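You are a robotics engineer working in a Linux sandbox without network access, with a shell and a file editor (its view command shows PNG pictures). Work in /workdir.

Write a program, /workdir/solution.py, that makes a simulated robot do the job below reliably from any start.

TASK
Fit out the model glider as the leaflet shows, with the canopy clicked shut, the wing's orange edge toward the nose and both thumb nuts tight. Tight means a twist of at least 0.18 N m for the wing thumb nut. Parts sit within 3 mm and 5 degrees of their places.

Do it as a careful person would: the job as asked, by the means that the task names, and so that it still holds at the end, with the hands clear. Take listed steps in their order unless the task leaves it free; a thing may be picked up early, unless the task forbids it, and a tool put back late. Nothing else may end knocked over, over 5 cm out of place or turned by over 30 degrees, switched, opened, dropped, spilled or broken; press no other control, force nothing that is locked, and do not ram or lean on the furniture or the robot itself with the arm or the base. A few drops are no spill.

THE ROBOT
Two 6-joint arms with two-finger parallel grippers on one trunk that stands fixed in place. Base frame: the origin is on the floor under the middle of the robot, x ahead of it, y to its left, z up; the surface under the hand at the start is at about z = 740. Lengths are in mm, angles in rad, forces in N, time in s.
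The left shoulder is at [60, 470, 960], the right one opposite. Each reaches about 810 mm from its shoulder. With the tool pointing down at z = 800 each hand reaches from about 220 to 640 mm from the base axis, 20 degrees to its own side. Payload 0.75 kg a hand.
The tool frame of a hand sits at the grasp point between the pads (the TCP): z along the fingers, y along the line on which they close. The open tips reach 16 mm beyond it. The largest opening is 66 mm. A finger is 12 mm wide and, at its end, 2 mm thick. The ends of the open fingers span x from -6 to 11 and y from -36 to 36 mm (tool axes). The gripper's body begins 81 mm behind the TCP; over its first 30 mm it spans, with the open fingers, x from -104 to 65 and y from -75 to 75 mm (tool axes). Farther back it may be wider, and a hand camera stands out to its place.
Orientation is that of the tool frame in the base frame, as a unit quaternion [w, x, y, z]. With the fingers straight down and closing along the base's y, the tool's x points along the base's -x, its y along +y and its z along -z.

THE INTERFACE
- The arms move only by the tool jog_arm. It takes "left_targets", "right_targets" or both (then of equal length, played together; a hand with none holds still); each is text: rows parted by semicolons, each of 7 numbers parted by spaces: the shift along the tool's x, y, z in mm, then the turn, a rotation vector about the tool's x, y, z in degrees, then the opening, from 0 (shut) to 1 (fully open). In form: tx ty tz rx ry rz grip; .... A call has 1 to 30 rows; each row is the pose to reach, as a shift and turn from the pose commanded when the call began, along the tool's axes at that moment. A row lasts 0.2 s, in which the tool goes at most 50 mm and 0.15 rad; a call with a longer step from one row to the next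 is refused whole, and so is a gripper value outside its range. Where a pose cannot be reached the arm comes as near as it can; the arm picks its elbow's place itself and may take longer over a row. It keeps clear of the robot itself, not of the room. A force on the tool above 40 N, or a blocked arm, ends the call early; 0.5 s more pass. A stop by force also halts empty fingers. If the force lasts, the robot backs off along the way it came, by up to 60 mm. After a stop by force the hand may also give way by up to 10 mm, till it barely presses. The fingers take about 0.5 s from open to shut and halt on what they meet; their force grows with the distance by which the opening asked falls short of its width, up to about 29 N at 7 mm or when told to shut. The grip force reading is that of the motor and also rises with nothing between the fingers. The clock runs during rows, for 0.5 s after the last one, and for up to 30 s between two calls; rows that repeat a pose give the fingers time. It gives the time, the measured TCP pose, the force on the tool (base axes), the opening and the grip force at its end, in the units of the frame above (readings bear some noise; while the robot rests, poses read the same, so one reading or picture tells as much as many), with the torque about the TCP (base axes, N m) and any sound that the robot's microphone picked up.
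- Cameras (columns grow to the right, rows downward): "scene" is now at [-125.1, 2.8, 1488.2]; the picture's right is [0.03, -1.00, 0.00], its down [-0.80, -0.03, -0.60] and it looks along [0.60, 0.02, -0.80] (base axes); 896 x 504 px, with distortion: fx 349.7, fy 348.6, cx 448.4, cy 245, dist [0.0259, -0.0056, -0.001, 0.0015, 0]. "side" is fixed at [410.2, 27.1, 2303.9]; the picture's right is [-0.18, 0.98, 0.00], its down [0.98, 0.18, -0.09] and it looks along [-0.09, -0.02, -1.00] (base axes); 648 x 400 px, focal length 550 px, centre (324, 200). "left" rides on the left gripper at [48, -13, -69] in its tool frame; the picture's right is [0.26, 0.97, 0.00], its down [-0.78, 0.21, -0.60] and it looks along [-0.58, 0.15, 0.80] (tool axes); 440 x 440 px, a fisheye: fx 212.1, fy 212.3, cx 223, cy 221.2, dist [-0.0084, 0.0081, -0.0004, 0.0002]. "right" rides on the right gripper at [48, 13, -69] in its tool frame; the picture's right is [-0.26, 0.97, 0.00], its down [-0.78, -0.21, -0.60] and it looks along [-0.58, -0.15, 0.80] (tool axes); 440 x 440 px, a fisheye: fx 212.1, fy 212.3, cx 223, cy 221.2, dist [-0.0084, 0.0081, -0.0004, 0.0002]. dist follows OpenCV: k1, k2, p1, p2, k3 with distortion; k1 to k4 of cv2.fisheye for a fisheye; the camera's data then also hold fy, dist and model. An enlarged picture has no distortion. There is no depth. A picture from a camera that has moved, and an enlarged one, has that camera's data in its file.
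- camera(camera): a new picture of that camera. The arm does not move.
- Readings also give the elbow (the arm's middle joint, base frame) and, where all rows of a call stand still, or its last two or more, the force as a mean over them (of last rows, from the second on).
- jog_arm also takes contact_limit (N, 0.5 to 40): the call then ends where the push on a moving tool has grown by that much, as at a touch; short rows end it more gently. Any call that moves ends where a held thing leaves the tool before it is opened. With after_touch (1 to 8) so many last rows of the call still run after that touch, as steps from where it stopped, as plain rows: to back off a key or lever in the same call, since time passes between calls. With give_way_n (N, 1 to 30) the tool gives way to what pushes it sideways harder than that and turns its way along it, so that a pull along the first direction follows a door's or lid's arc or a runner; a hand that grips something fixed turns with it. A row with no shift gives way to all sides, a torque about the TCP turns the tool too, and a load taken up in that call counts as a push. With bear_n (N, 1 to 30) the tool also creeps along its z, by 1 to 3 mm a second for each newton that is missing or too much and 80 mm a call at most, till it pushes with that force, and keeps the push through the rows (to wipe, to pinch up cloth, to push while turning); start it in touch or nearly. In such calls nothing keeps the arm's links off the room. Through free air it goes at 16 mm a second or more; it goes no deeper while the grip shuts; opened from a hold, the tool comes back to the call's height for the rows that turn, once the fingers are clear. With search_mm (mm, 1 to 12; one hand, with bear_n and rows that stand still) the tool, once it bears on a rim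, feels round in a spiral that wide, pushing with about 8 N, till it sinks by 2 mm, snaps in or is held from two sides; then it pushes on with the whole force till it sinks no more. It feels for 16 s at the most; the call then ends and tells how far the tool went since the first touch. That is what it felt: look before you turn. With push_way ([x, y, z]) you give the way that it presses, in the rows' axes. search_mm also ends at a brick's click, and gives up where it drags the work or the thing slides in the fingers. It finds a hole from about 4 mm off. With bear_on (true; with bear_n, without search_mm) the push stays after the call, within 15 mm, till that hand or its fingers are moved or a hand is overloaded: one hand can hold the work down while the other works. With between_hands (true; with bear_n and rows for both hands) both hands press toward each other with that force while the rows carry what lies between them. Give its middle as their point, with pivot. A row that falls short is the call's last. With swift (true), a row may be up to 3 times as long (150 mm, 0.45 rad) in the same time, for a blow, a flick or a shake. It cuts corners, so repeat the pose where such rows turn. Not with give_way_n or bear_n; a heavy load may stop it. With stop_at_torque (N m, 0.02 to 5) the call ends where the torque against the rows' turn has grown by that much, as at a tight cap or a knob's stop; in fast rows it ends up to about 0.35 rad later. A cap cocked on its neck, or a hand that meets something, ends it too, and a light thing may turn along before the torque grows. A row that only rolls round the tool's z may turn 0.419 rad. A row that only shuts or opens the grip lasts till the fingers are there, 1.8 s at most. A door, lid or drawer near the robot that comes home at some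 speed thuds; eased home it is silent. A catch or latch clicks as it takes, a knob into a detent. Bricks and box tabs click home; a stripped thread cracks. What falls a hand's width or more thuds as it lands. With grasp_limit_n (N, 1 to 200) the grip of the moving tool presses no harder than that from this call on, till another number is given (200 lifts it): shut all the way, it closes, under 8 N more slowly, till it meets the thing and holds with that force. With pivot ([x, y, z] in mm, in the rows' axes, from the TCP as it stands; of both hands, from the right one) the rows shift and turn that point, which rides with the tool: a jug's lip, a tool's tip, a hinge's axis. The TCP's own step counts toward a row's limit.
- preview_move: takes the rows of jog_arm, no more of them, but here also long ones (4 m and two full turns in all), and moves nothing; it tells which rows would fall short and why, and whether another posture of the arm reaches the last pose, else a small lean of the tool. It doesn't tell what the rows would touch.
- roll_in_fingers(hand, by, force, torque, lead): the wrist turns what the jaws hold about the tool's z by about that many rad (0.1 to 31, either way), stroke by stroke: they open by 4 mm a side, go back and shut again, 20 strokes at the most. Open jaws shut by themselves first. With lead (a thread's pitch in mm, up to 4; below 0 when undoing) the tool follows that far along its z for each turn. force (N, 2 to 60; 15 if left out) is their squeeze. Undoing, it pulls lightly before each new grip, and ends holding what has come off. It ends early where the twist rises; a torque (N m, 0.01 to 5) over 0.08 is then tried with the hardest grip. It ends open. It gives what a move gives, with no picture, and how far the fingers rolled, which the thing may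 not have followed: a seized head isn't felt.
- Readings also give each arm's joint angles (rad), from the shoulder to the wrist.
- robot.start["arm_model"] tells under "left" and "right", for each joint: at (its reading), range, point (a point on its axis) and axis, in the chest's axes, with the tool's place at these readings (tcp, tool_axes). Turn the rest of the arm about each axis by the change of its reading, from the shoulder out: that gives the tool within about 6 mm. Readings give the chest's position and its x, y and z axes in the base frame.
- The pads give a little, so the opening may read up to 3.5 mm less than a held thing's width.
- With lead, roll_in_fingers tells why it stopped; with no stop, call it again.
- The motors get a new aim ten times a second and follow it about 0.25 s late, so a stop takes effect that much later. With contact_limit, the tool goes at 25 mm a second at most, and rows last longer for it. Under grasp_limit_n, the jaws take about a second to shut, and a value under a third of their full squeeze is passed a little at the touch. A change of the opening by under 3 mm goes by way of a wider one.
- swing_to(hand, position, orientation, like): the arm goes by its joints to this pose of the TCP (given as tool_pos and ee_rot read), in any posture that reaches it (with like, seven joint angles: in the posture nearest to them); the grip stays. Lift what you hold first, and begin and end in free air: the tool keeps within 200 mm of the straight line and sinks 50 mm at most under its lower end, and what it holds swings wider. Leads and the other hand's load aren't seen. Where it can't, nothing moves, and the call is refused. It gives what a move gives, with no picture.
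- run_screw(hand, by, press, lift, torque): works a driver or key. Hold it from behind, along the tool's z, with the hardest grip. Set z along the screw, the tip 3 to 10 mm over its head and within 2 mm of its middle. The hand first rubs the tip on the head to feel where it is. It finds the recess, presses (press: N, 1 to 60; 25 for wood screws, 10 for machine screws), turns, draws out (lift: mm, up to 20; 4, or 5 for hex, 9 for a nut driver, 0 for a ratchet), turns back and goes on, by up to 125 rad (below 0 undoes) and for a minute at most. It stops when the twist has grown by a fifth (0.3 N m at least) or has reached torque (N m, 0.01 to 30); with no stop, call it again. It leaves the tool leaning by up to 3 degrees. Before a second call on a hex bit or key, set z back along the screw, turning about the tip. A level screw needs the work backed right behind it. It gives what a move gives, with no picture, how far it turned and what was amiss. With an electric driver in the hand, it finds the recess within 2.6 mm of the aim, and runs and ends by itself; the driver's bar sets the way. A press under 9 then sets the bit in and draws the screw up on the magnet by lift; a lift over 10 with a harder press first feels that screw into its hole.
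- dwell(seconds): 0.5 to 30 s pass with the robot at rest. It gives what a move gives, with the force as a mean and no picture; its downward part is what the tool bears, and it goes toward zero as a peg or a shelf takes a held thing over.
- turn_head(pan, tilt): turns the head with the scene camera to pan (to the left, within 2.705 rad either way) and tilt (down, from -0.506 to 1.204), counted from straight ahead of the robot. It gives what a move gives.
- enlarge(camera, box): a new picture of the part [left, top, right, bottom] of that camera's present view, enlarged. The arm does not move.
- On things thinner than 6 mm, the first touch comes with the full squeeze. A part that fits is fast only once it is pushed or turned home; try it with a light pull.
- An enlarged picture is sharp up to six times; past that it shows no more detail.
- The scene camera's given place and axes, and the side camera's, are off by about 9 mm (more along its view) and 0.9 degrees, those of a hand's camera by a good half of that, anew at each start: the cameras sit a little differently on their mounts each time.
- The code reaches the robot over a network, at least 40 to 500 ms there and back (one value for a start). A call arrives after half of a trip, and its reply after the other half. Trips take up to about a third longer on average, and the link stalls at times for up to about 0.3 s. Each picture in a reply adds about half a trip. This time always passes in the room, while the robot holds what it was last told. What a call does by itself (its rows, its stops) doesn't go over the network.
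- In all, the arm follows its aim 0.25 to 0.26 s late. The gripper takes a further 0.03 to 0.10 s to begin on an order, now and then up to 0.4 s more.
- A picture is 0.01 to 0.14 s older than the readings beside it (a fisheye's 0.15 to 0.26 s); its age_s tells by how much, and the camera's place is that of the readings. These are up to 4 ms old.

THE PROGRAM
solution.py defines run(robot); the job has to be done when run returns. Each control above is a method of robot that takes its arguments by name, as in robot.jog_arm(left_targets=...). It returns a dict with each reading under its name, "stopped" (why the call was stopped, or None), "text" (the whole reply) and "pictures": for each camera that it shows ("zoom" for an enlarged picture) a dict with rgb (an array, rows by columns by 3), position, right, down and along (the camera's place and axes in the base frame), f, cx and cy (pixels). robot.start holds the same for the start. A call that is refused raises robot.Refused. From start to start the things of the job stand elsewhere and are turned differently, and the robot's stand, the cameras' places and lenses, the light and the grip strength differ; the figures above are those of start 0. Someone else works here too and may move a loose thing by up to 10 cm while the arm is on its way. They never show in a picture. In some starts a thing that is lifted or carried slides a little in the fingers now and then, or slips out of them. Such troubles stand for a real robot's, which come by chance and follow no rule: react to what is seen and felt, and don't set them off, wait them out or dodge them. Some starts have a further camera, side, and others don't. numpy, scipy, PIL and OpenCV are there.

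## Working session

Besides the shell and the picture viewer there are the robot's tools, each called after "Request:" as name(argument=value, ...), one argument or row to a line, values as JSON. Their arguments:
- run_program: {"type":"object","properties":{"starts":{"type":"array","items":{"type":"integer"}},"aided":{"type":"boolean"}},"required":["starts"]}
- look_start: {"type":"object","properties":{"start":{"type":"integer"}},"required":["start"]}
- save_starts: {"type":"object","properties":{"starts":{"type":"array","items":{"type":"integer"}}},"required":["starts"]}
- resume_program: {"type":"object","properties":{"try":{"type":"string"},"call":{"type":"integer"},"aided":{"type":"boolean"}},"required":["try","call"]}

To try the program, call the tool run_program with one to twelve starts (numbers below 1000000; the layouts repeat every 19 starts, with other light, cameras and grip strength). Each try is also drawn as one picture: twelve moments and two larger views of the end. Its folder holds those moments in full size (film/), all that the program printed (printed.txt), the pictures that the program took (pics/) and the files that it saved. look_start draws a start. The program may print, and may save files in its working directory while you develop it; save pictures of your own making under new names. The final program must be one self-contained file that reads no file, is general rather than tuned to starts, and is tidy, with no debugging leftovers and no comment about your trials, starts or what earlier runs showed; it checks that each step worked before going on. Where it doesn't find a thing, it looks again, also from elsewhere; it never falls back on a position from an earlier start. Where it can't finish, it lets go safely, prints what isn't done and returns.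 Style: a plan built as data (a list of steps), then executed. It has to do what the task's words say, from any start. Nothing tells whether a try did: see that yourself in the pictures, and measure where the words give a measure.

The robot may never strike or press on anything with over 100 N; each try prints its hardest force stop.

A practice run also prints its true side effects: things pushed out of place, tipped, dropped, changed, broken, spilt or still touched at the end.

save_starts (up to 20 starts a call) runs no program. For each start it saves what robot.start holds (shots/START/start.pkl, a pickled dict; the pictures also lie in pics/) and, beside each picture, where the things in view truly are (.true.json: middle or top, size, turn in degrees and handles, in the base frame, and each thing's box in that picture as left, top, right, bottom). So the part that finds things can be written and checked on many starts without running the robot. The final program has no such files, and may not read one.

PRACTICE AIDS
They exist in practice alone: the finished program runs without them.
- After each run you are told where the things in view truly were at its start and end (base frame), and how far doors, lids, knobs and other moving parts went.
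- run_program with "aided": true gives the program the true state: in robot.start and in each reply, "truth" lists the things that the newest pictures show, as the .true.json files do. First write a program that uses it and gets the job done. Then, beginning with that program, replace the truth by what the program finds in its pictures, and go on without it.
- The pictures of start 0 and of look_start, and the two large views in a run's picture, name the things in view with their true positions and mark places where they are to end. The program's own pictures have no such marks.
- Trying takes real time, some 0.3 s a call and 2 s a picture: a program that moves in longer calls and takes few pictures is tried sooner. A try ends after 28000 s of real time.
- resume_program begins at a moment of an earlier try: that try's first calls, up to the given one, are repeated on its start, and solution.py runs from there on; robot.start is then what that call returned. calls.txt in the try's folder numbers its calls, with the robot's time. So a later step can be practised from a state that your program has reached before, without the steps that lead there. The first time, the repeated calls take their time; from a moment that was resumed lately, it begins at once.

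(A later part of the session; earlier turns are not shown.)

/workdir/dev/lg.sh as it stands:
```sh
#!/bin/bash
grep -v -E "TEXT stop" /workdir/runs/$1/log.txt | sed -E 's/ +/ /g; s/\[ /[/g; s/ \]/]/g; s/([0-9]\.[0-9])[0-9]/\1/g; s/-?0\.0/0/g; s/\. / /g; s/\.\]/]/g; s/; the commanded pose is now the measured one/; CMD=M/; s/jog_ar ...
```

Request:
run_program(
  starts=[0,8,19,27,3,1,2,4,6,12,14,17],
)

```text
start 0: the program ran to its end; ended at 629 s after 416 calls; force stops 0; side effects: none; picture: runs/011_start0/film.png
truly, at the start (base frame, mm): glider fuselage middle [405.0, -37.0, 801.0], turned -90.0 degrees; nose ballast middle [270.0, 368.0, 764.0], turned -4.0 degrees; model battery middle [305.0, 275.0, 764.0], turned -90.0 degrees; flight logger middle [257.0, 415.0, 752.0], turned -2.0 degrees; glider wing middle [295.0, -45.0, 766.0], turned 0.0 degrees; wingtip sensor middle [537.0, -527.0, 748.0], turned -58.0 degrees; wingtip sensor middle [338.0, -345.0, 770.0], turned 101.0 degrees; tailplane middle [435.0, -315.0, 766.0], turned -90.0 degrees; tail fin middle [470.0, -418.0, 789.0], turned -90.0 degrees; glider nose middle [485.0, 303.0, 786.0], turned 89.0 degrees; canopy middle [372.0, 337.0, 768.0], turned 92.0 degrees; wing thumb nut middle [328.0, -530.0, 747.0], turned -116.0 degrees; wing thumb nut middle [561.0, -388.0, 747.0], turned 29.0 degrees; glider kit board middle [395.0, -45.0, 771.0], turned -90.0 degrees; glider leaflet middle [726.0, -30.0, 873.0], turned -92.0 degrees
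truly, at the end (base frame, mm): glider fuselage middle [414.0, -34.0, 801.0], turned -94.0 degrees; nose ballast middle [422.0, 89.0, 839.0], turned 74.0 degrees; flight logger middle [347.0, 175.0, 764.0], turned 90.0 degrees; glider wing middle [295.0, -45.0, 766.0], turned 0.0 degrees; wingtip sensor middle [537.0, -527.0, 748.0], turned -58.0 degrees; wingtip sensor middle [338.0, -345.0, 770.0], turned 101.0 degrees; tailplane middle [435.0, -315.0, 766.0], turned -90.0 degrees; tail fin middle [470.0, -418.0, 789.0], turned -90.0 degrees; glider nose middle [485.0, 303.0, 785.0], turned 85.0 degrees; canopy middle [420.0, 52.0, 843.0], turned -94.0 degrees; wing thumb nut middle [328.0, -530.0, 747.0], turned -116.0 degrees; wing thumb nut middle [561.0, -388.0, 747.0], turned 29.0 degrees; test rod middle [570.0, -710.0, 930.0], turned 95.0 degrees; test rod middle [570.0, -770.0, 930.0], turned 96.0 degrees; test rod middle [570.0, -830.0, 930.0], turned 87.0 degrees

start 8: the program ran to its end; ended at 368 s after 252 calls; force stops 0; side effects: none; picture: runs/011_start8/film.png
truly, at the start (base frame, mm): glider fuselage middle [405.0, 13.0, 801.0], turned -90.0 degrees; nose ballast middle [264.0, 341.0, 764.0], turned 175.0 degrees; model battery middle [262.0, 422.0, 764.0], turned 100.0 degrees; flight logger middle [365.0, 359.0, 764.0], turned -100.0 degrees; glider wing middle [295.0, 5.0, 766.0], turned 0.0 degrees; wingtip sensor middle [319.0, -444.0, 758.0], turned -121.0 degrees; wingtip sensor middle [433.0, -391.0, 770.0], turned 149.0 degrees; tailplane middle [435.0, -265.0, 766.0], turned -90.0 degrees; tail fin middle [470.0, -368.0, 789.0], turned -90.0 degrees; glider nose middle [485.0, 353.0, 786.0], turned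 89.0 degrees; canopy middle [391.0, 477.0, 756.0], turned -14.0 degrees; wing thumb nut middle [296.0, -281.0, 759.0], turned 169.0 degrees; wing thumb nut middle [405.0, -486.0, 747.0], turned 118.0 degrees; glider kit board middle [395.0, 5.0, 771.0], turned -90.0 degrees
truly, at the end (base frame, mm): glider fuselage middle [408.0, 16.0, 801.0], turned -89.0 degrees; nose ballast middle [265.0, 342.0, 764.0], turned 175.0 degrees; model battery middle [263.0, 423.0, 764.0], turned 100.0 degrees; flight logger middle [366.0, 360.0, 764.0], turned -100.0 degrees; glider wing middle [296.0, 6.0, 766.0], turned 0.0 degrees; wingtip sensor middle [319.0, -444.0, 758.0], turned -121.0 degrees; wingtip sensor middle [434.0, -390.0, 770.0], turned 149.0 degrees; tailplane middle [409.0, -145.0, 831.0], turned -90.0 degrees; tail fin middle [409.0, -148.0, 872.0], turned -90.0 degrees; glider nose middle [406.0, 206.0, 809.0], turned 1.0 degrees; canopy middle [407.0, 103.0, 843.0], turned -90.0 degrees; wing thumb nut middle [297.0, -280.0, 759.0], turned 169.0 degrees; wing thumb nut middle [405.0, -486.0, 747.0], turned 118.0 degrees; test rod middle [570.0, -660.0, 930.0], turned 95.0 degrees; test rod middle [570.0, -720.0, 930.0], turned 96.0 degrees; test rod middle [570.0, -780.0, 930.0], turned 87.0 degrees

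start 19: the program ran to its end; ended at 491 s after 215 calls; force stops 0; side effects: none; picture: runs/011_start19/film.png
truly, at the start (base frame, mm): glider fuselage middle [405.0, -37.0, 801.0], turned -90.0 degrees; nose ballast middle [270.0, 368.0, 764.0], turned -4.0 degrees; model battery middle [305.0, 275.0, 764.0], turned -90.0 degrees; flight logger middle [257.0, 415.0, 752.0], turned -2.0 degrees; glider wing middle [295.0, -45.0, 766.0], turned 0.0 degrees; wingtip sensor middle [537.0, -527.0, 748.0], turned -58.0 degrees; wingtip sensor middle [338.0, -345.0, 770.0], turned 101.0 degrees; tailplane middle [435.0, -315.0, 766.0], turned -90.0 degrees; tail fin middle [470.0, -418.0, 789.0], turned -90.0 degrees; glider nose middle [485.0, 303.0, 786.0], turned 89.0 degrees; canopy middle [372.0, 337.0, 768.0], turned 92.0 degrees; wing thumb nut middle [328.0, -530.0, 747.0], turned -116.0 degrees; wing thumb nut middle [561.0, -388.0, 747.0], turned 29.0 degrees; glider kit board middle [395.0, -45.0, 771.0], turned -90.0 degrees; glider leaflet middle [726.0, -30.0, 873.0], turned -92.0 degrees
truly, at the end (base frame, mm): glider fuselage middle [406.0, -38.0, 801.0], turned -90.0 degrees; nose ballast middle [270.0, 368.0, 764.0], turned -4.0 degrees; model battery middle [305.0, 275.0, 764.0], turned -90.0 degrees; flight logger middle [257.0, 415.0, 752.0], turned -2.0 degrees; glider wing middle [406.0, -50.0, 831.0], turned -91.0 degrees; wingtip sensor middle [537.0, -527.0, 748.0], turned -58.0 degrees; wingtip sensor middle [338.0, -345.0, 770.0], turned 101.0 degrees; tailplane middle [435.0, -315.0, 766.0], turned -90.0 degrees; tail fin middle [470.0, -418.0, 789.0], turned -90.0 degrees; glider nose middle [485.0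, 303.0, 785.0], turned 88.0 degrees; canopy middle [372.0, 337.0, 768.0], turned 92.0 degrees; wing thumb nut middle [366.0, -29.0, 848.0], turned -115.0 degrees; wing thumb nut middle [436.0, -51.0, 849.0], turned -104.0 degrees; test rod middle [570.0, -710.0, 930.0], turned 95.0 degrees; test rod middle [570.0, -770.0, 930.0], turned 96.0 degrees; test rod middle [570.0, -830.0, 930.0], turned 87.0 degrees

start 27: the program ran to its end; ended at 283 s after 153 calls; force stops 0; side effects: none; picture: runs/011_start27/film.png
truly, at the start (base frame, mm): glider fuselage middle [405.0, 13.0, 801.0], turned -90.0 degrees; nose ballast middle [264.0, 341.0, 764.0], turned 175.0 degrees; model battery middle [262.0, 422.0, 764.0], turned 100.0 degrees; flight logger middle [365.0, 359.0, 764.0], turned -100.0 degrees; glider wing middle [295.0, 5.0, 766.0], turned 0.0 degrees; wingtip sensor middle [319.0, -444.0, 758.0], turned -121.0 degrees; wingtip sensor middle [433.0, -391.0, 770.0], turned 149.0 degrees; tailplane middle [435.0, -265.0, 766.0], turned -90.0 degrees; tail fin middle [470.0, -368.0, 789.0], turned -90.0 degrees; glider nose middle [485.0, 353.0, 786.0], turned 89.0 degrees; canopy middle [391.0, 477.0, 756.0], turned -14.0 degrees; wing thumb nut middle [296.0, -281.0, 759.0], turned 169.0 degrees; wing thumb nut middle [405.0, -486.0, 747.0], turned 118.0 degrees; glider kit board middle [395.0, 5.0, 771.0], turned -90.0 degrees
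truly, at the end (base frame, mm): glider fuselage middle [405.0, 13.0, 801.0], turned -90.0 degrees; nose ballast middle [264.0, 341.0, 764.0], turned 175.0 degrees; model battery middle [262.0, 422.0, 764.0], turned 100.0 degrees; flight logger middle [365.0, 359.0, 764.0], turned -100.0 degrees; glider wing middle [405.0, 0.0, 831.0], turned -90.0 degrees; wingtip sensor middle [319.0, -444.0, 758.0], turned -121.0 degrees; wingtip sensor middle [253.0, 8.0, 846.0], turned 150.0 degrees; tailplane middle [435.0, -265.0, 766.0], turned -90.0 degrees; tail fin middle [470.0, -368.0, 789.0], turned -90.0 degrees; glider nose middle [485.0, 353.0, 786.0], turned 89.0 degrees; canopy middle [391.0, 477.0, 756.0], turned -14.0 degrees; wing thumb nut middle [366.0, 25.0, 848.0], turned -4.0 degrees; wing thumb nut middle [405.0, -486.0, 747.0], turned 118.0 degrees; test rod middle [570.0, -660.0, 930.0], turned 95.0 degrees; test rod middle [570.0, -720.0, 930.0], turned 96.0 degrees; test rod middle [570.0, -780.0, 930.0], turned 87.0 degrees

start 3: the program ran to its end; ended at 301 s after 210 calls; force stops 0; side effects: gl wing is still touched; picture: runs/011_start3/film.png
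truly, at the start (base frame, mm): glider fuselage middle [455.0, -87.0, 801.0], turned -90.0 degrees; nose ballast middle [447.0, 376.0, 752.0], turned 65.0 degrees; model battery middle [477.0, 289.0, 764.0], turned -156.0 degrees; flight logger middle [355.0, 150.0, 764.0], turned -90.0 degrees; glider wing middle [345.0, -95.0, 766.0], turned 0.0 degrees; wingtip sensor middle [397.0, -419.0, 770.0], turned -170.0 degrees; wingtip sensor middle [407.0, -514.0, 770.0], turned 143.0 degrees; tailplane middle [485.0, -365.0, 766.0], turned -90.0 degrees; tail fin middle [520.0, -468.0, 789.0], turned -90.0 degrees; glider nose middle [535.0, 253.0, 786.0], turned 89.0 degrees; canopy middle [354.0, 305.0, 768.0], turned -23.0 degrees; wing thumb nut middle [450.0, -591.0, 747.0], turned 40.0 degrees; wing thumb nut middle [290.0, -289.0, 747.0], turned -9.0 degrees; glider kit board middle [445.0, -95.0, 771.0], turned -90.0 degrees
truly, at the end (base frame, mm): glider fuselage middle [463.0, -112.0, 801.0], turned -91.0 degrees; nose ballast middle [447.0, 376.0, 752.0], turned 65.0 degrees; model battery middle [478.0, 289.0, 764.0], turned -156.0 degrees; flight logger middle [356.0, 150.0, 764.0], turned -90.0 degrees; glider wing middle [464.0, -89.0, 896.0], turned -90.0 degrees; wingtip sensor middle [398.0, -419.0, 770.0], turned -170.0 degrees; wingtip sensor middle [408.0, -514.0, 770.0], turned 143.0 degrees; tailplane middle [486.0, -365.0, 766.0], turned -90.0 degrees; tail fin middle [521.0, -468.0, 789.0], turned -90.0 degrees; glider nose middle [465.0, 79.0, 809.0], turned 179.0 degrees; canopy middle [355.0, 305.0, 768.0], turned -23.0 degrees; wing thumb nut middle [450.0, -591.0, 747.0], turned 40.0 degrees; wing thumb nut middle [290.0, -289.0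, 747.0], turned -9.0 degrees; glider kit board middle [446.0, -95.0, 771.0], turned -90.0 degrees; glider leaflet middle [784.0, -62.0, 873.0], turned -84.0 degrees
e} won't go into its place")
<run_path>.Trouble: the wing won't go into its place

During handling of the above exception, another exception occurred:

Traceback (most recent call last):
  File "solution.py", line 2009, in run
    if h.holding: set_down(world,h)
                  ~~~~~~~~^^^^^^^^^
  File "solution.py", line 1912, in g
    t=time.process_time(); r=f(*a,**k); m=fmt(r,*a,**k)
                             ~^^^^^^^^
  File "solution.py", line 1658, in set_down
    raise Trouble(f"there is no way to put the {part.name} down")
<run_path>.Trouble: there is no way to put the wing down

start 1: the program ran to its end; ended at 110 s after 60 calls; force stops 0; side effects: none; picture: runs/011_start1/film.png
truly, at the start (base frame, mm): glider fuselage middle [505.0, -87.0, 801.0], turned -90.0 degrees; nose ballast middle [658.0, 332.0, 753.0], turned -57.0 degrees; model battery middle [363.0, 319.0, 764.0], turned -3.0 degrees; flight logger middle [491.0, 239.0, 764.0], turned 102.0 degrees; glider wing middle [395.0, -95.0, 766.0], turned 0.0 degrees; wingtip sensor middle [378.0, -323.0, 770.0], turned -61.0 degrees; wingtip sensor middle [597.0, -292.0, 770.0], turned -89.0 degrees; tailplane middle [535.0, -365.0, 766.0], turned -90.0 degrees; tail fin middle [570.0, -468.0, 789.0], turned -90.0 degrees; glider nose middle [585.0, 253.0, 786.0], turned 89.0 degrees; canopy middle [517.0, 369.0, 764.0], turned 77.0 degrees; wing thumb nut middle [653.0, -359.0, 747.0], turned -157.0 degrees; wing thumb nut middle [342.0, -378.0, 747.0], turned 54.0 degrees; glider kit board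 middle [495.0, -95.0, 771.0], turned -90.0 degrees
truly, at the end (base frame, mm): glider fuselage middle [505.0, -87.0, 801.0], turned -90.0 degrees; nose ballast middle [629.0, 421.0, 753.0], turned -59.0 degrees; model battery middle [363.0, 319.0, 764.0], turned -3.0 degrees; flight logger middle [491.0, 239.0, 764.0], turned 102.0 degrees; glider wing middle [395.0, -95.0, 766.0], turned 0.0 degrees; wingtip sensor middle [378.0, -323.0, 770.0], turned -61.0 degrees; wingtip sensor middle [597.0, -292.0, 770.0], turned -89.0 degrees; tailplane middle [535.0, -365.0, 766.0], turned -90.0 degrees; tail fin middle [570.0, -468.0, 789.0], turned -90.0 degrees; glider nose middle [585.0, 253.0, 786.0], turned 89.0 degrees; canopy middle [517.0, 369.0, 764.0], turned 77.0 degrees; wing thumb nut middle [653.0, -359.0, 747.0], turned -157.0 degrees; wing thumb nut middle [342.0, -378.0, 747.0], turned 54.0 degrees

start 2: the program ran to its end; ended at 95 s after 59 calls; force stops 0; side effects: none; picture: runs/011_start2/film.png
truly, at the start (base frame, mm): glider fuselage middle [361.0, -86.0, 801.0], turned -90.0 degrees; nose ballast middle [407.0, 318.0, 764.0], turned 119.0 degrees; model battery middle [522.0, 307.0, 753.0], turned 79.0 degrees; flight logger middle [265.0, 370.0, 752.0], turned -21.0 degrees; glider wing middle [251.0, -93.0, 766.0], turned 0.0 degrees; wingtip sensor middle [519.0, -380.0, 758.0], turned -6.0 degrees; wingtip sensor middle [435.0, -569.0, 758.0], turned -26.0 degrees; tailplane middle [389.0, -364.0, 766.0], turned -90.0 degrees; tail fin middle [423.0, -467.0, 789.0], turned -90.0 degrees; glider nose middle [444.0, 254.0, 785.0], turned 88.0 degrees; canopy middle [312.0, 301.0, 768.0], turned 1.0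 degrees; wing thumb nut middle [330.0, -569.0, 747.0], turned 75.0 degrees; wing thumb nut middle [242.0, -532.0, 752.0], turned -44.0 degrees; glider kit board middle [351.0, -94.0, 771.0], turned -90.0 degrees; glider leaflet middle [669.0, -93.0, 873.0], turned -87.0 degrees
truly, at the end (base frame, mm): glider fuselage middle [361.0, -86.0, 801.0], turned -90.0 degrees; nose ballast middle [407.0, 318.0, 764.0], turned 119.0 degrees; model battery middle [522.0, 307.0, 753.0], turned 79.0 degrees; flight logger middle [265.0, 370.0, 752.0], turned -21.0 degrees; glider wing middle [251.0, -93.0, 766.0], turned 0.0 degrees; wingtip sensor middle [519.0, -380.0, 758.0], turned -6.0 degrees; wingtip sensor middle [435.0, -569.0, 758.0], turned -26.0 degrees; tailplane middle [389.0, -364.0, 766.0], turned -90.0 degrees; tail fin middle [423.0, -467.0, 789.0], turned -90.0 degrees; glider nose middle [444.0, 254.0, 785.0], turned 88.0 degrees; canopy middle [312.0, 301.0, 768.0], turned 1.0 degrees; wing thumb nut middle [330.0, -569.0, 747.0], turned 75.0 degrees; wing thumb nut middle [242.0, -532.0, 752.0], turned -44.0 degrees; test rod middle [520.0, -760.0, 930.0], turned 95.0 degrees; test rod middle [520.0, -820.0, 930.0], turned 96.0 degrees

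start 4: the program ran to its end; ended at 105 s after 60 calls; force stops 0; side effects: none; picture: runs/011_start4/film.png
truly, at the start (base frame, mm): glider fuselage middle [405.0, -37.0, 801.0], turned -90.0 degrees; nose ballast middle [293.0, 411.0, 753.0], turned -166.0 degrees; model battery middle [305.0, 275.0, 764.0], turned -90.0 degrees; flight logger middle [305.0, 200.0, 764.0], turned -90.0 degrees; glider wing middle [295.0, -45.0, 766.0], turned 0.0 degrees; wingtip sensor middle [352.0, -515.0, 758.0], turned -91.0 degrees; wingtip sensor middle [563.0, -328.0, 758.0], turned -85.0 degrees; tailplane middle [435.0, -315.0, 766.0], turned -90.0 degrees; tail fin middle [470.0, -418.0, 789.0], turned -90.0 degrees; glider nose middle [485.0, 303.0, 786.0], turned 89.0 degrees; canopy middle [389.0, 393.0, 767.0], turned 31.0 degrees; wing thumb nut middle [541.0, -292.0, 750.0], turned 99.0 degrees; wing thumb nut middle [358.0, -369.0, 759.0], turned -66.0 degrees; glider kit board middle [395.0, -45.0, 771.0], turned -90.0 degrees; glider leaflet middle [723.0, -54.0, 873.0], turned -91.0 degrees
truly, at the end (base frame, mm): glider fuselage middle [405.0, -37.0, 801.0], turned -90.0 degrees; nose ballast middle [293.0, 411.0, 753.0], turned -166.0 degrees; model battery middle [305.0, 275.0, 764.0], turned -90.0 degrees; flight logger middle [305.0, 200.0, 764.0], turned -90.0 degrees; glider wing middle [295.0, -45.0, 766.0], turned 0.0 degrees; wingtip sensor middle [352.0, -515.0, 758.0], turned -91.0 degrees; wingtip sensor middle [563.0, -328.0, 758.0], turned -85.0 degrees; tailplane middle [435.0, -315.0, 766.0], turned -90.0 degrees; tail fin middle [470.0, -418.0, 789.0], turned -90.0 degrees; glider nose middle [485.0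, 303.0, 786.0], turned 89.0 degrees; canopy middle [389.0, 393.0, 767.0], turned 31.0 degrees; wing thumb nut middle [541.0, -292.0, 750.0], turned 99.0 degrees; wing thumb nut middle [358.0, -369.0, 759.0], turned -66.0 degrees; test rod middle [570.0, -710.0, 930.0], turned 95.0 degrees; test rod middle [570.0, -770.0, 930.0], turned 96.0 degrees; test rod middle [570.0, -830.0, 930.0], turned 87.0 degrees

start 6: the program ran to its end; ended at 84 s after 59 calls; force stops 0; side effects: none; picture: runs/011_start6/film.png
truly, at the start (base frame, mm): glider fuselage middle [405.0, -37.0, 801.0], turned -90.0 degrees; nose ballast middle [425.0, 374.0, 764.0], turned -47.0 degrees; model battery middle [239.0, 304.0, 758.0], turned 27.0 degrees; flight logger middle [296.0, 417.0, 753.0], turned 171.0 degrees; glider wing middle [295.0, -45.0, 766.0], turned 0.0 degrees; wingtip sensor middle [469.0, -261.0, 770.0], turned 168.0 degrees; wingtip sensor middle [491.0, -498.0, 758.0], turned -151.0 degrees; tailplane middle [435.0, -315.0, 766.0], turned -90.0 degrees; tail fin middle [470.0, -418.0, 789.0], turned -90.0 degrees; glider nose middle [485.0, 303.0, 785.0], turned 88.0 degrees; canopy middle [353.0, 410.0, 765.0], turned -77.0 degrees; wing thumb nut middle [314.0, -523.0, 747.0], turned -30.0 degrees; wing thumb nut middle [572.0, -362.0, 747.0], turned -119.0 degrees; glider kit board middle [395.0, -45.0, 771.0], turned -90.0 degrees; glider leaflet middle [723.0, -45.0, 873.0], turned -84.0 degrees
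truly, at the end (base frame, mm): glider fuselage middle [405.0, -37.0, 801.0], turned -90.0 degrees; nose ballast middle [425.0, 374.0, 764.0], turned -47.0 degrees; model battery middle [239.0, 304.0, 758.0], turned 27.0 degrees; flight logger middle [296.0, 417.0, 753.0], turned 171.0 degrees; glider wing middle [295.0, -45.0, 766.0], turned 0.0 degrees; wingtip sensor middle [469.0, -261.0, 770.0], turned 168.0 degrees; wingtip sensor middle [491.0, -498.0, 758.0], turned -151.0 degrees; tailplane middle [435.0, -315.0, 766.0], turned -90.0 degrees; tail fin middle [470.0, -418.0, 789.0], turned -90.0 degrees; glider nose middle [485.0, 303.0, 785.0], turned 88.0 degrees; canopy middle [353.0, 410.0, 765.0], turned -77.0 degrees; wing thumb nut middle [314.0, -523.0, 747.0], turned -30.0 degrees; wing thumb nut middle [572.0, -362.0, 747.0], turned -119.0 degrees; test rod middle [570.0, -710.0, 930.0], turned 95.0 degrees; test rod middle [570.0, -770.0, 930.0], turned 96.0 degrees; test rod middle [570.0, -830.0, 930.0], turned 87.0 degrees

start 12: the program ran to its end; ended at 75 s after 59 calls; force stops 0; side effects: none; picture: runs/011_start12/film.png
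truly, at the start (base frame, mm): glider fuselage middle [355.0, -87.0, 801.0], turned -90.0 degrees; nose ballast middle [328.0, 377.0, 752.0], turned 135.0 degrees; model battery middle [193.0, 249.0, 758.0], turned 4.0 degrees; flight logger middle [255.0, 150.0, 764.0], turned -90.0 degrees; glider wing middle [245.0, -95.0, 766.0], turned 0.0 degrees; wingtip sensor middle [401.0, -301.0, 770.0], turned 159.0 degrees; wingtip sensor middle [437.0, -265.0, 770.0], turned -64.0 degrees; tailplane middle [385.0, -365.0, 766.0], turned -90.0 degrees; tail fin middle [420.0, -468.0, 789.0], turned -90.0 degrees; glider nose middle [435.0, 253.0, 786.0], turned 88.0 degrees; canopy middle [340.0, 225.0, 768.0], turned -90.0 degrees; wing thumb nut middle [244.0, -555.0, 747.0], turned -134.0 degrees; wing thumb nut middle [291.0, -557.0, 747.0], turned 101.0 degrees; glider kit board middle [345.0, -95.0, 771.0], turned -90.0 degrees; glider leaflet middle [681.0, -96.0, 873.0], turned -96.0 degrees; folded blue t-shirt middle [742.0, -449.0, 779.0], turned 91.0 degrees
truly, at the end (base frame, mm): glider fuselage middle [355.0, -87.0, 801.0], turned -90.0 degrees; nose ballast middle [328.0, 377.0, 752.0], turned 135.0 degrees; model battery middle [193.0, 249.0, 758.0], turned 4.0 degrees; flight logger middle [255.0, 150.0, 764.0], turned -90.0 degrees; glider wing middle [245.0, -95.0, 766.0], turned 0.0 degrees; wingtip sensor middle [401.0, -301.0, 770.0], turned 159.0 degrees; wingtip sensor middle [437.0, -265.0, 770.0], turned -64.0 degrees; tailplane middle [385.0, -365.0, 766.0], turned -90.0 degrees; tail fin middle [420.0, -468.0, 789.0], turned -90.0 degrees; glider nose middle [435.0, 253.0, 786.0], turned 88.0 degrees; canopy middle [340.0, 225.0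, 768.0], turned -90.0 degrees; wing thumb nut middle [244.0, -555.0, 747.0], turned -134.0 degrees; wing thumb nut middle [291.0, -557.0, 747.0], turned 101.0 degrees; test rod middle [520.0, -760.0, 930.0], turned 95.0 degrees; test rod middle [520.0, -820.0, 930.0], turned 96.0 degrees

start 14: the program ran to its end; ended at 98 s after 61 calls; force stops 0; side effects: none; picture: runs/011_start14/film.png
truly, at the start (base frame, mm): glider fuselage middle [505.0, 13.0, 801.0], turned -90.0 degrees; nose ballast middle [363.0, 419.0, 764.0], turned -176.0 degrees; model battery middle [477.0, 349.0, 764.0], turned -175.0 degrees; flight logger middle [531.0, 323.0, 764.0], turned -92.0 degrees; glider wing middle [395.0, 5.0, 766.0], turned 0.0 degrees; wingtip sensor middle [665.0, -266.0, 758.0], turned 169.0 degrees; wingtip sensor middle [421.0, -462.0, 758.0], turned 77.0 degrees; tailplane middle [535.0, -265.0, 766.0], turned -90.0 degrees; tail fin middle [570.0, -368.0, 789.0], turned -90.0 degrees; glider nose middle [585.0, 353.0, 785.0], turned 89.0 degrees; canopy middle [554.0, 458.0, 765.0], turned -139.0 degrees; wing thumb nut middle [617.0, -387.0, 759.0], turned 112.0 degrees; wing thumb nut middle [348.0, -382.0, 750.0], turned 120.0 degrees; glider kit board middle [495.0, 5.0, 771.0], turned -90.0 degrees
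truly, at the end (base frame, mm): glider fuselage middle [505.0, 13.0, 801.0], turned -90.0 degrees; nose ballast middle [363.0, 419.0, 764.0], turned -176.0 degrees; model battery middle [477.0, 349.0, 764.0], turned -175.0 degrees; flight logger middle [531.0, 323.0, 764.0], turned -92.0 degrees; glider wing middle [395.0, 5.0, 766.0], turned 0.0 degrees; wingtip sensor middle [665.0, -266.0, 758.0], turned 169.0 degrees; wingtip sensor middle [421.0, -462.0, 758.0], turned 77.0 degrees; tailplane middle [535.0, -265.0, 766.0], turned -90.0 degrees; tail fin middle [570.0, -368.0, 789.0], turned -90.0 degrees; glider nose middle [585.0, 353.0, 785.0], turned 89.0 degrees; canopy middle [554.0, 458.0, 765.0], turned -139.0 degrees; wing thumb nut middle [617.0, -387.0, 759.0], turned 112.0 degrees; wing thumb nut middle [348.0, -382.0, 750.0], turned 120.0 degrees; test rod middle [670.0, -660.0, 930.0], turned 95.0 degrees; test rod middle [670.0, -720.0, 930.0], turned 96.0 degrees

start 17: the program ran to its end; ended at 84 s after 57 calls; force stops 0; side effects: none; picture: runs/011_start17/film.png
truly, at the start (base frame, mm): glider fuselage middle [405.0, -37.0, 801.0], turned -90.0 degrees; nose ballast middle [335.0, 362.0, 764.0], turned -166.0 degrees; model battery middle [389.0, 326.0, 764.0], turned -83.0 degrees; flight logger middle [417.0, 414.0, 753.0], turned 138.0 degrees; glider wing middle [295.0, -45.0, 766.0], turned 0.0 degrees; wingtip sensor middle [297.0, -488.0, 751.0], turned 159.0 degrees; wingtip sensor middle [438.0, -440.0, 770.0], turned -109.0 degrees; tailplane middle [435.0, -315.0, 766.0], turned -90.0 degrees; tail fin middle [470.0, -418.0, 789.0], turned -90.0 degrees; glider nose middle [485.0, 303.0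, 786.0], turned 89.0 degrees; canopy middle [285.0, 417.0, 756.0], turned -4.0 degrees; wing thumb nut middle [347.0, -529.0, 747.0], turned 134.0 degrees; wing thumb nut middle [285.0, -269.0, 759.0], turned -1.0 degrees; glider kit board middle [395.0, -45.0, 771.0], turned -90.0 degrees
truly, at the end (base frame, mm): glider fuselage middle [405.0, -37.0, 801.0], turned -90.0 degrees; nose ballast middle [335.0, 362.0, 764.0], turned -166.0 degrees; model battery middle [389.0, 326.0, 764.0], turned -83.0 degrees; flight logger middle [417.0, 414.0, 753.0], turned 138.0 degrees; glider wing middle [295.0, -45.0, 766.0], turned 0.0 degrees; wingtip sensor middle [297.0, -488.0, 751.0], turned 159.0 degrees; wingtip sensor middle [438.0, -440.0, 770.0], turned -109.0 degrees; tailplane middle [435.0, -315.0, 766.0], turned -90.0 degrees; tail fin middle [470.0, -418.0, 789.0], turned -90.0 degrees; glider nose middle [485.0, 303.0, 786.0], turned 89.0 degrees; canopy middle [285.0, 417.0, 756.0], turned -4.0 degrees; wing thumb nut middle [347.0, -529.0, 747.0], turned 134.0 degrees; wing thumb nut middle [285.0, -269.0, 759.0], turned -1.0 degrees; test rod middle [570.0, -710.0, 930.0], turned 95.0 degrees; test rod middle [570.0, -770.0, 930.0], turned 96.0 degrees; test rod middle [570.0, -830.0, 930.0], turned 87.0 degrees
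```

```bash
cd /workdir; grep -h wall runs/011_*/log.txt | tr '\n' ';'; echo; dev/lg.sh 011_start19 | grep -v -E "look [lr] " | cut -c1-170 | head -150
```

```text
[416 629] wall 1428.4 1351.17 73.23;[60 109] wall 240.12 219.65 17.13;[59 75] wall 204.9 186.09 16.64;[61 98] wall 232.74 213.82 17.3;[57 84] wall 209.61 191.19 16.65;[215 490] wall 951.04 898.64 51.16;[59 94] wall 213.61 197.1 16.27;[153 283] wall 593.38 561.29 30.16;[210 301] wall 754.09 718.69 34.28;[60 105] wall 227.04 208.51 18.2;[59 84] wall 219.96 203.42 15.68;[252 368] wall 852.66 815.47 36.34;
[10 18] holders [('nose', True, array([0.6, -1.4, -0 , 0 , 0 , 0.5])), ('tailplane', True, array([-0.4, -1.6, 0, 0, 0 , -0.3])), ('fin', True, array([-0.9, -1.5, -0 , 0 ,
[10 18] ===== wing
[10 18] plan_route wing 1.5 right z [0 0.2 -0.9] w 56 stage None
[12 25] confirm wing True (array([-100.4, -1.5, 14.5]), 'up', array([0., -0., 1])) 0.7
[14 29] creep r [-0.8 -2.2 -3.1 -0.6 -0.2 0.1] [1.8 -2.2 2.3]
[15 30] creep r [-0.2 0.8 -2.5 0.3 -0.1 -0.2] [-0.3 0.9 1.3]
[18 34] creep r [-1.1 -2.8 -2.5 -0.6 0 -0.2] [-2.8 -2.9 3.4]
[19 35] creep r [-0.5 -1.0 -1.6 -0.4 0 0] [-4.1 -7 0.9]
[20 36] creep r [-0.6 -0.6 -0.9 -0.5 0.1 0] [-4 -7.1 0.4]
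[21 38] grip 0 55.0 [-101.0 -41.2 12.4]
[22 40] pick_up wing True gap 55.0 [-0.9 -1.1 -7.3]
[24 45] look [2.8 -1.8 45.0] rot [0 0.4 -0.8] F [1.5 1.1 3.1]
[26 49] creep r [-1.1 -1.1 -2.2 -0.6 0 0] [-1.3 -5.2 0.9]
[27 50] creep r [-0.4 0.4 -2.2 -0.2 -0.2 0.1] [-1.1 -1.6 1.5]
[28 52] creep r [0.7 -0.5 -2.6 -0.3 -0.6 -0.2] [2.4 3.8 1.3]
[29 52] look [1.1 -0.6 26.7] rot [-0.5 -0.6 -0.3] F [2.4 3.8 1.3]
[30 54] creep r [-0.8 0 -0.6 -0.5 -0.2 0.1] [0 -1.2 0.8]
[31 55] creep r [-1.0 0.9 -1.3 -0.2 -0.3 0] [0.5 1.4 1.1]
[32 56] creep r [-0.4 -1.8 -2.6 -0.7 -0.4 0] [1.2 0.8 -1.1]
[33 56] look [-0.3 -2.0 24.0] rot [-0.8 -0.3 -0.1] F [1.2 0.8 -1.1]
[34 59] creep r [-0.7 0 -0.2 -0.7 -0.2 0] [-5 -8 -0.6]
[35 60] creep r [0.5 0.5 0.4 -0.3 -0.5 -0.4] [-1.5 -2.4 -0.2]
[36 62] creep r [-0.3 -1.0 0 -1.0 -0.2 -0.2] [-4.7 -8 0]
[37 62] look [0 -1.5 26.4] rot [-0.9 -0.3 -0.2] F [-4.7 -8 0]
[38 64] creep r [-0.3 0.1 0.4 -0.6 -0.3 0] [-5.7 -10.2 -0.4]
[39 65] creep r [1.2 1.1 0.5 -0.3 -0.6 -0.2] [-4.3 -10.3 1]
[40 67] creep r [-0.4 1.3 0.2 -0.5 -0.3 0] [-1.2 -1.3 0.1]
[41 67] look [0 1.1 26.1] rot [-0.5 -0.2 0] F [-1.2 -1.3 0.1]
[42 69] creep r [-1.0 -0.5 0.6 -1.1 0 -0.1] [-2.9 -4.9 1.2]
[43 71] creep r [-0.9 -0.4 -0.5 -1.2 0.1 0] [-3.6 -6.5 1.4]
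[44 73] creep r [-1.0 -0.4 -1.2 -1.3 0 0] [-4.1 -8 1.1]
[44 73] advance True [-1.0 -0.5 17.7] rot [-1.3 0 0] F [-4.1 -8 1.1]
[45 73] look [-0.5 -0.6 17.6] rot [-1.4 0.1 0] F [-4.1 -8 1.1]
[46 76] creep r [-0.8 0 0 -1.5 0.2 0] [-2.5 -4.7 1.9]
[47 78] creep r [0 0.6 2.3 -1.3 0.1 0] [0.2 -0.5 2.7]
[47 78] advance False [0 0.5 12.3] rot [-1.3 0.1 0] F [0.2 -0.5 2.7]
[47 78] push_home [0 0.5 12.3] rot [-1.3 0.1 0] F [0.2 -0.5 2.7]
[48 78] look [0.2 0.5 12.1] rot [-1.4 0 -0.1] F [0.2 -0.5 2.7]
[49 80] grip 66.0 66.0 [-30.9 -4.6 89]
[51 83] grip 66.0 66.0 [-31.9 -5.7 132.1]
[52 83] measure_seating wing 0.8 [0.1 -0.1 0] [-0.1 0 0]
[56 91] creep r [-0.8 0 0.5 -0.4 -0.5 0.1] [1 1.1 4.1]
[57 92] push 3 [9.6 -4.9 86.3] [2.2 2.1 7.4]
[58 94] push 3 [9.7 -4.8 86.3] [-4.2 -6 8.6]
[59 96] push 3 [9.8 -4.6 86.2] [-6.4 -9.5 12]
[66 106] grip 66.0 66.0 [4.8 -9.6 123.9]
[67 106] measure_seating wing 0.8 [0 -0.1 -0.2] [0 0 0]
[67 106] ===== nut0
[67 106] plan_route nut 4.5 right z [0 -0.2 -0.9] w 25.5 stage [-110 -160 0]
[67 106] plan_route nut 4.4 right z [0.1 -0.1 -0.9] w 25.5 stage [-110 -160 0]
[70 114] confirm nut True (array([165.5, -342.3, -2.4]), 'up', array([0.1, 0, -0.9])) 0.8
[70 114] pick_up nut False gap 66.0 [2 0.7 3.1]
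[70 114] plan_route nut 4.5 right z [0 -0.2 -0.9] w 25.5 stage [-110 -160 0]
[70 114] plan_route nut 19.3 right z [0.3 -0.3 -0.8] w 25.5 stage [-107.1 -166.9 12.9]
[73 122] confirm nut True (array([-66.7, -483.9, -2.8]), 'up', array([0 , -0.1, -0.9])) 0.8
[73 122] pick_up nut False gap 66.0 [1.9 -0.7 4.2]
[73 122] plan_route nut 15.6 right z [-0.2 -0.5 -0.8] w 25.5 stage [-55.3 -194.7 12.9]
[73 122] plan_route nut 19.3 right z [0.3 -0.3 -0.8] w 25.5 stage [-107.1 -166.9 12.9]
[76 128] confirm nut True (array([-67.1, -484.8, -4.5]), 'up', array([-0., -0., 1])) 0.8
[76 128] pick_up nut False gap 66.0 [-6.1 -1 2.7]
[76 128] plan_route nut 4.4 right z [0 -0.2 -0.9] w 25.5 stage [-110 -160 0]
[76 128] plan_route nut 19.3 right z [0.3 -0.3 -0.8] w 25.5 stage [-107.1 -166.9 12.9]
[79 135] confirm nut True (array([-67.1, -484.8, -4.5]), 'up', array([-0., -0., 1])) 0.6
[83 142] creep r [1.1 1.0 -0.3 0.6 -0.3 -0.1] [0.3 1.5 2.4]
[84 143] creep r [-0.4 -0.2 -0.3 0.3 0 0.3] [2 0.6 0.8]
[85 144] grip 0 23.1 [-70.2 -488.2 -6.1]
[86 146] pick_up nut True gap 23.1 [-0.8 0.4 -6.3]
[90 155] creep r [-1.1 0.3 -1.6 0.1 -0.4 0.3] [3 2.2 2.6]
[91 156] creep r [-0.8 -1.5 -1.8 -0.1 -0.5 0.3] [-1.6 -2.5 2.1]
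[92 158] creep r [-1.4 -1.5 0.3 -0.2 -0.4 -0] [-2 -4.8 9]
[93 159] grip 34.1 34.1 [-115.0 -164.0 3.9]
[95 162] grip 66.0 66.0 [-116.7 -164.9 48.3]
[95 162] set_down right
[95 162] plan_route nut 0.4 right z [-0 -0 -1] w 25.5 stage None
[95 162] plan_route nut None
[98 168] confirm nut True (array([-111.5, -161.2, 7.5]), 'up', array([-0., 0., 1])) 0.7
[100 173] creep r [-0.3 -0.6 -1.8 -0.4 0 0] [3 1.3 2.6]
[103 176] creep r [-1.6 0 -0.8 0 0 0.3] [1.1 1.6 2.8]
[104 178] creep r [-1.7 -0.2 -1.2 0.3 0.2 0.2] [1 1.5 2.8]
[105 179] creep r [-1.3 -0.7 -1.3 0.2 0.1 0.4] [0.2 1.3 2.6]
[106 180] grip 0 23.1 [-112.2 -160.3 3.9]
[107 182] pick_up nut True gap 23.1 [-1.9 -0.6 -6.3]
[107 182] roll at [0.9 0.6 1.1 0 1.2 -2.2] axis off [2.6 0 19.0]
[110 192] look [3.4 -5.2 30.2] rot [-0.2 0.3 -0.6] F [-5.9 -9.1 -0.2]
[112 196] creep r [-2.4 -0.2 -3.3 -0.2 0.3 0] [-0.6 -1.3 0]
[113 198] creep r [-0.9 -2.6 -3.2 -0.9 0 0.2] [-2.1 -4.4 0.2]
[114 200] creep r [0.7 1.9 2.7 -0.2 -0.1 0.2] [-7.1 -11 -0.1]
[115 200] look [1.0 0.3 22.6] rot [0 -0.2 0.1] F [-7.1 -11 -0.1]
[116 202] creep r [-0.1 4.0 2.1 0 0 0.1] [-1.9 -4 0.8]
[117 204] creep r [-0.4 -1.2 -1.1 -1.4 0 0.1] [-4.5 -6.2 0.5]
[118 205] creep r [-1.7 -0.1 -2.2 -1.2 0.4 0] [-3.6 -6.2 0.1]
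[119 205] look [-1.3 -1.8 15.1] rot [-0.9 0.5 0] F [-3.6 -6.2 0.1]
[120 207] creep r [-2.2 -0.5 -2.4 -1.4 0.5 -0.1] [-7.6 -10.4 0.7]
[121 209] creep r [0.2 0.2 0.5 -1.4 0 -0.1] [-7.9 -11.6 -0.9]
[122 210] creep r [0.2 0.4 0.5 -1.4 0 -0.1] [-6.9 -11.4 0]
[123 210] look [0.8 -1.2 17.4] rot [-1.1 0 -0.1] F [-6.9 -11.4 0]
[124 212] creep r [1.9 1.6 0.5 -1.1 -0.5 0] [-5.2 -8.5 0.3]
[125 214] creep r [0.5 0.7 0.4 -1.5 0 0] [-1.8 -2.9 0.3]
[126 215] creep r [-0.1 0 -1.3 -1.5 0 0] [5.1 6.1 1.8]
[127 215] look [0.2 -1.9 15.6] rot [-1.3 0.1 0] F [5.1 6.1 1.8]
[128 218] creep r [-1.7 4.0 2.2 -0.6 0.3 0.1] [-6.4 -8.9 0.2]
[129 220] creep r [0 0.6 2.0 -1.6 -0.2 0] [-0.2 -0.9 3.6]
[129 220] advance True [0 0.4 13.4] rot [-1.6 -0.2 0] F [-0.2 -0.9 3.6]
[130 220] look [0.7 -1.5 13.6] rot [-1.4 -0.1 -0.1] F [-0.2 -0.9 3.6]
[131 223] ROLL [-1.5 -2.9 13.8] F [-5.7 -9.2 2.4] twist 0 roll -1.2 gap 23.1
[132 225] ROLL [-3.9 -3.3 13.6] F [-2.3 -2.8 3.4] twist 0.1 roll -0.2 gap 23.1
[133 227] ROLL [-6.1 -1.5 13.8] F [-5.8 -9.4 1.5] twist 0 roll 0.7 gap 23.1
[134 229] ROLL [-5.7 2.4 13.3] F [7 9.7 6.1] twist 0.1 roll 1.7 gap 23.1
[135 231] ROLL [-4.5 3.4 13.4] F [-0.7 -2.1 4] twist 0 roll 2.7 gap 23.1
[136 231] look [-3.6 2.3 13.4] rot [-1.0 1.0 74.0] F [-0.7 -2.1 4]
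[137 234] push 7 [-26.0 -4.1 103.1] [-3.8 -5.8 -0.6]
[137 234] PULL [-6.7 0.1 13.8] F [-3.8 -5.8 -0.6] twist 0 roll 2.7 gap 23.1
[138 236] push 7 [-23.8 -1.3 102.7] [-1.2 -1.8 4.5]
[138 236] BACK [-4.5 2.9 13.3] F [-1.2 -1.8 4.5] twist 0 roll 2.7 gap 23.1
[139 260] STOPPED roll_in_fingers the grip shut on nothing
[139 260] TEXT fingers rolled: 0
[139 260] TEXT strokes: 0
[139 260] RIF [-8.1 1.0 13.4] F [1.2 1.6 -0.2] twist 0 roll 2.0 gap 0
[140 261] grip 40 40 [-28.3 -2.8 102.8]
[142 264] grip 66 66.0 [-28.7 -3.9 141.2]
[144 264] measure_seating nut 0.1 [0.3 0.1 0.2] [-0.2 0.4 0]
[144 264] ===== nut1
[144 264] plan_route nut 19.5 right z [0.3 -0.3 -0.8] w 25.5 stage [-107.1 -166.9 12.9]
[147 274] confirm nut True (array([166 , -342.9, -4.6]), 'up', array([-0., 0., 1])) 0.8
[147 274] pick_up nut False gap 66.0 [1.5 0.6 3.2]
[147 274] plan_route nut 4.5 right z [0.2 0 -0.9] w 25.5 stage [-110 -160 0]
[150 280] confirm nut True (array([166 , -342.7, -4.5]), 'up', array([0., -0., 1])) 0.7
[152 285] creep r [-2.5 -1.7 0 -0.2 0.3 -0.1] [-4.6 -1.5 2.2]
[153 287] creep r [2.1 0.9 0 0.3 -0.8 0] [2.5 -0.7 2.9]
[156 291] creep r [0.3 0.8 -0.1 0 0.3 0] [-7.6 -1.7 3.6]
[157 292] creep r [-0.1 0.8 -0.2 0 0.4 0] [-5.2 -0.3 1.8]
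[158 293] creep r [0.4 -0.3 0.5 -0.3 0.3 0.1] [-4.6 -1.6 2.4]
[159 295] grip 0 24.8 [169.5 -343.7 -5.2]
[160 297] pick_up nut True gap 24.8 [5 1.1 -5.1]
[164 307] creep r [-1.0 0 0.3 0 0.3 0.3] [-0.3 -0.7 6.4]
[165 308] grip 35.8 35.8 [-115.2 -163.6 4.3]
[167 312] grip 66.0 65.8 [-115.1 -163.3 49.9]
[167 312] set_down right
[167 312] plan_route nut 0.6 right z [0 -0 -1] w 25.5 stage None
[170 317] confirm nut True (array([-111.5, -160.4, 7.4]), 'up', array([0., 0., 1])) 0.7
[172 321] creep r [0 0 -0.8 0 -0.1 -0] [1.5 -0.2 3.5]
[175 325] grip 0 24.8 [-113.7 -158.7 4.8]
[176 327] pick_up nut True gap 24.8 [0 -1.3 -5.4]
[176 327] roll at [0.8 0.8 0.8 0 1.4 -2.3] axis off [1.9 0 19.8]
[179 337] look [-4.5 0.7 30.5] rot [-0.2 0 0.7] F [-12.7 -14 -1.5]
[181 341] creep r [-1.0 -1.1 -1.8 -0.5 0.9 -0.1] [-1.8 -0.4 0.9]
[182 343] creep r [0.6 1.1 0.3 0 0.8 0] [-3.6 -2.3 -0.3]
[183 344] creep r [-0.2 -0.2 0.8 -0.4 1.0 0.3] [-9.8 -9.5 -1.7]
[184 344] look [0.2 -2.1 20.6] rot [-0.1 1.1 0.2] F [-9.8 -9.5 -1.7]
[185 347] creep r [4.3 2.9 3.0 0.4 -0.2 0] [2.4 1.6 1.3]
```

```bash
cd /workdir; ls; wc -l src/*.py dev/*.py; ls runs | tail -30
```

```text
dev
pics
runs
shots
solution.py
src
start0
w
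   211 src/a_geometry.py
   111 src/b_models.py
   279 src/c_vision.py
   300 src/d_arm.py
   175 src/e_parts.py
   142 src/f_world.py
   126 src/h_routes.py
   226 src/i_finding.py
   245 src/j_skills.py
    53 dev/ba.py
    36 dev/base.py
     4 dev/build.py
    11 dev/draw.py
    34 dev/e1.py
    34 dev/e2.py
    28 dev/e3.py
    57 dev/e4.py
    88 dev/e5.py
    21 dev/e6.py
    73 dev/e7.py
    56 dev/fing.py
    39 dev/geo.py
   106 dev/harness.py
    47 dev/kin0.py
     8 dev/ld.py
     8 dev/lib.py
    52 dev/mock.py
    13 dev/mont.py
    56 dev/par0.py
     9 dev/plot.py
    24 dev/replay.py
    17 dev/t1.py
    15 dev/t2.py
    13 dev/vis0.py
  2717 total
002_start0
003_start0
004_start0
004_start5
005_start0
005_start5
006_start0
007_start0
008_start15
009_start0
009_start19
009_start27
009_start8
010_start0
010_start8
011_start0
011_start1
011_start12
011_start14
011_start17
011_start19
011_start2
011_start27
011_start3
011_start4
011_start6
011_start8
```

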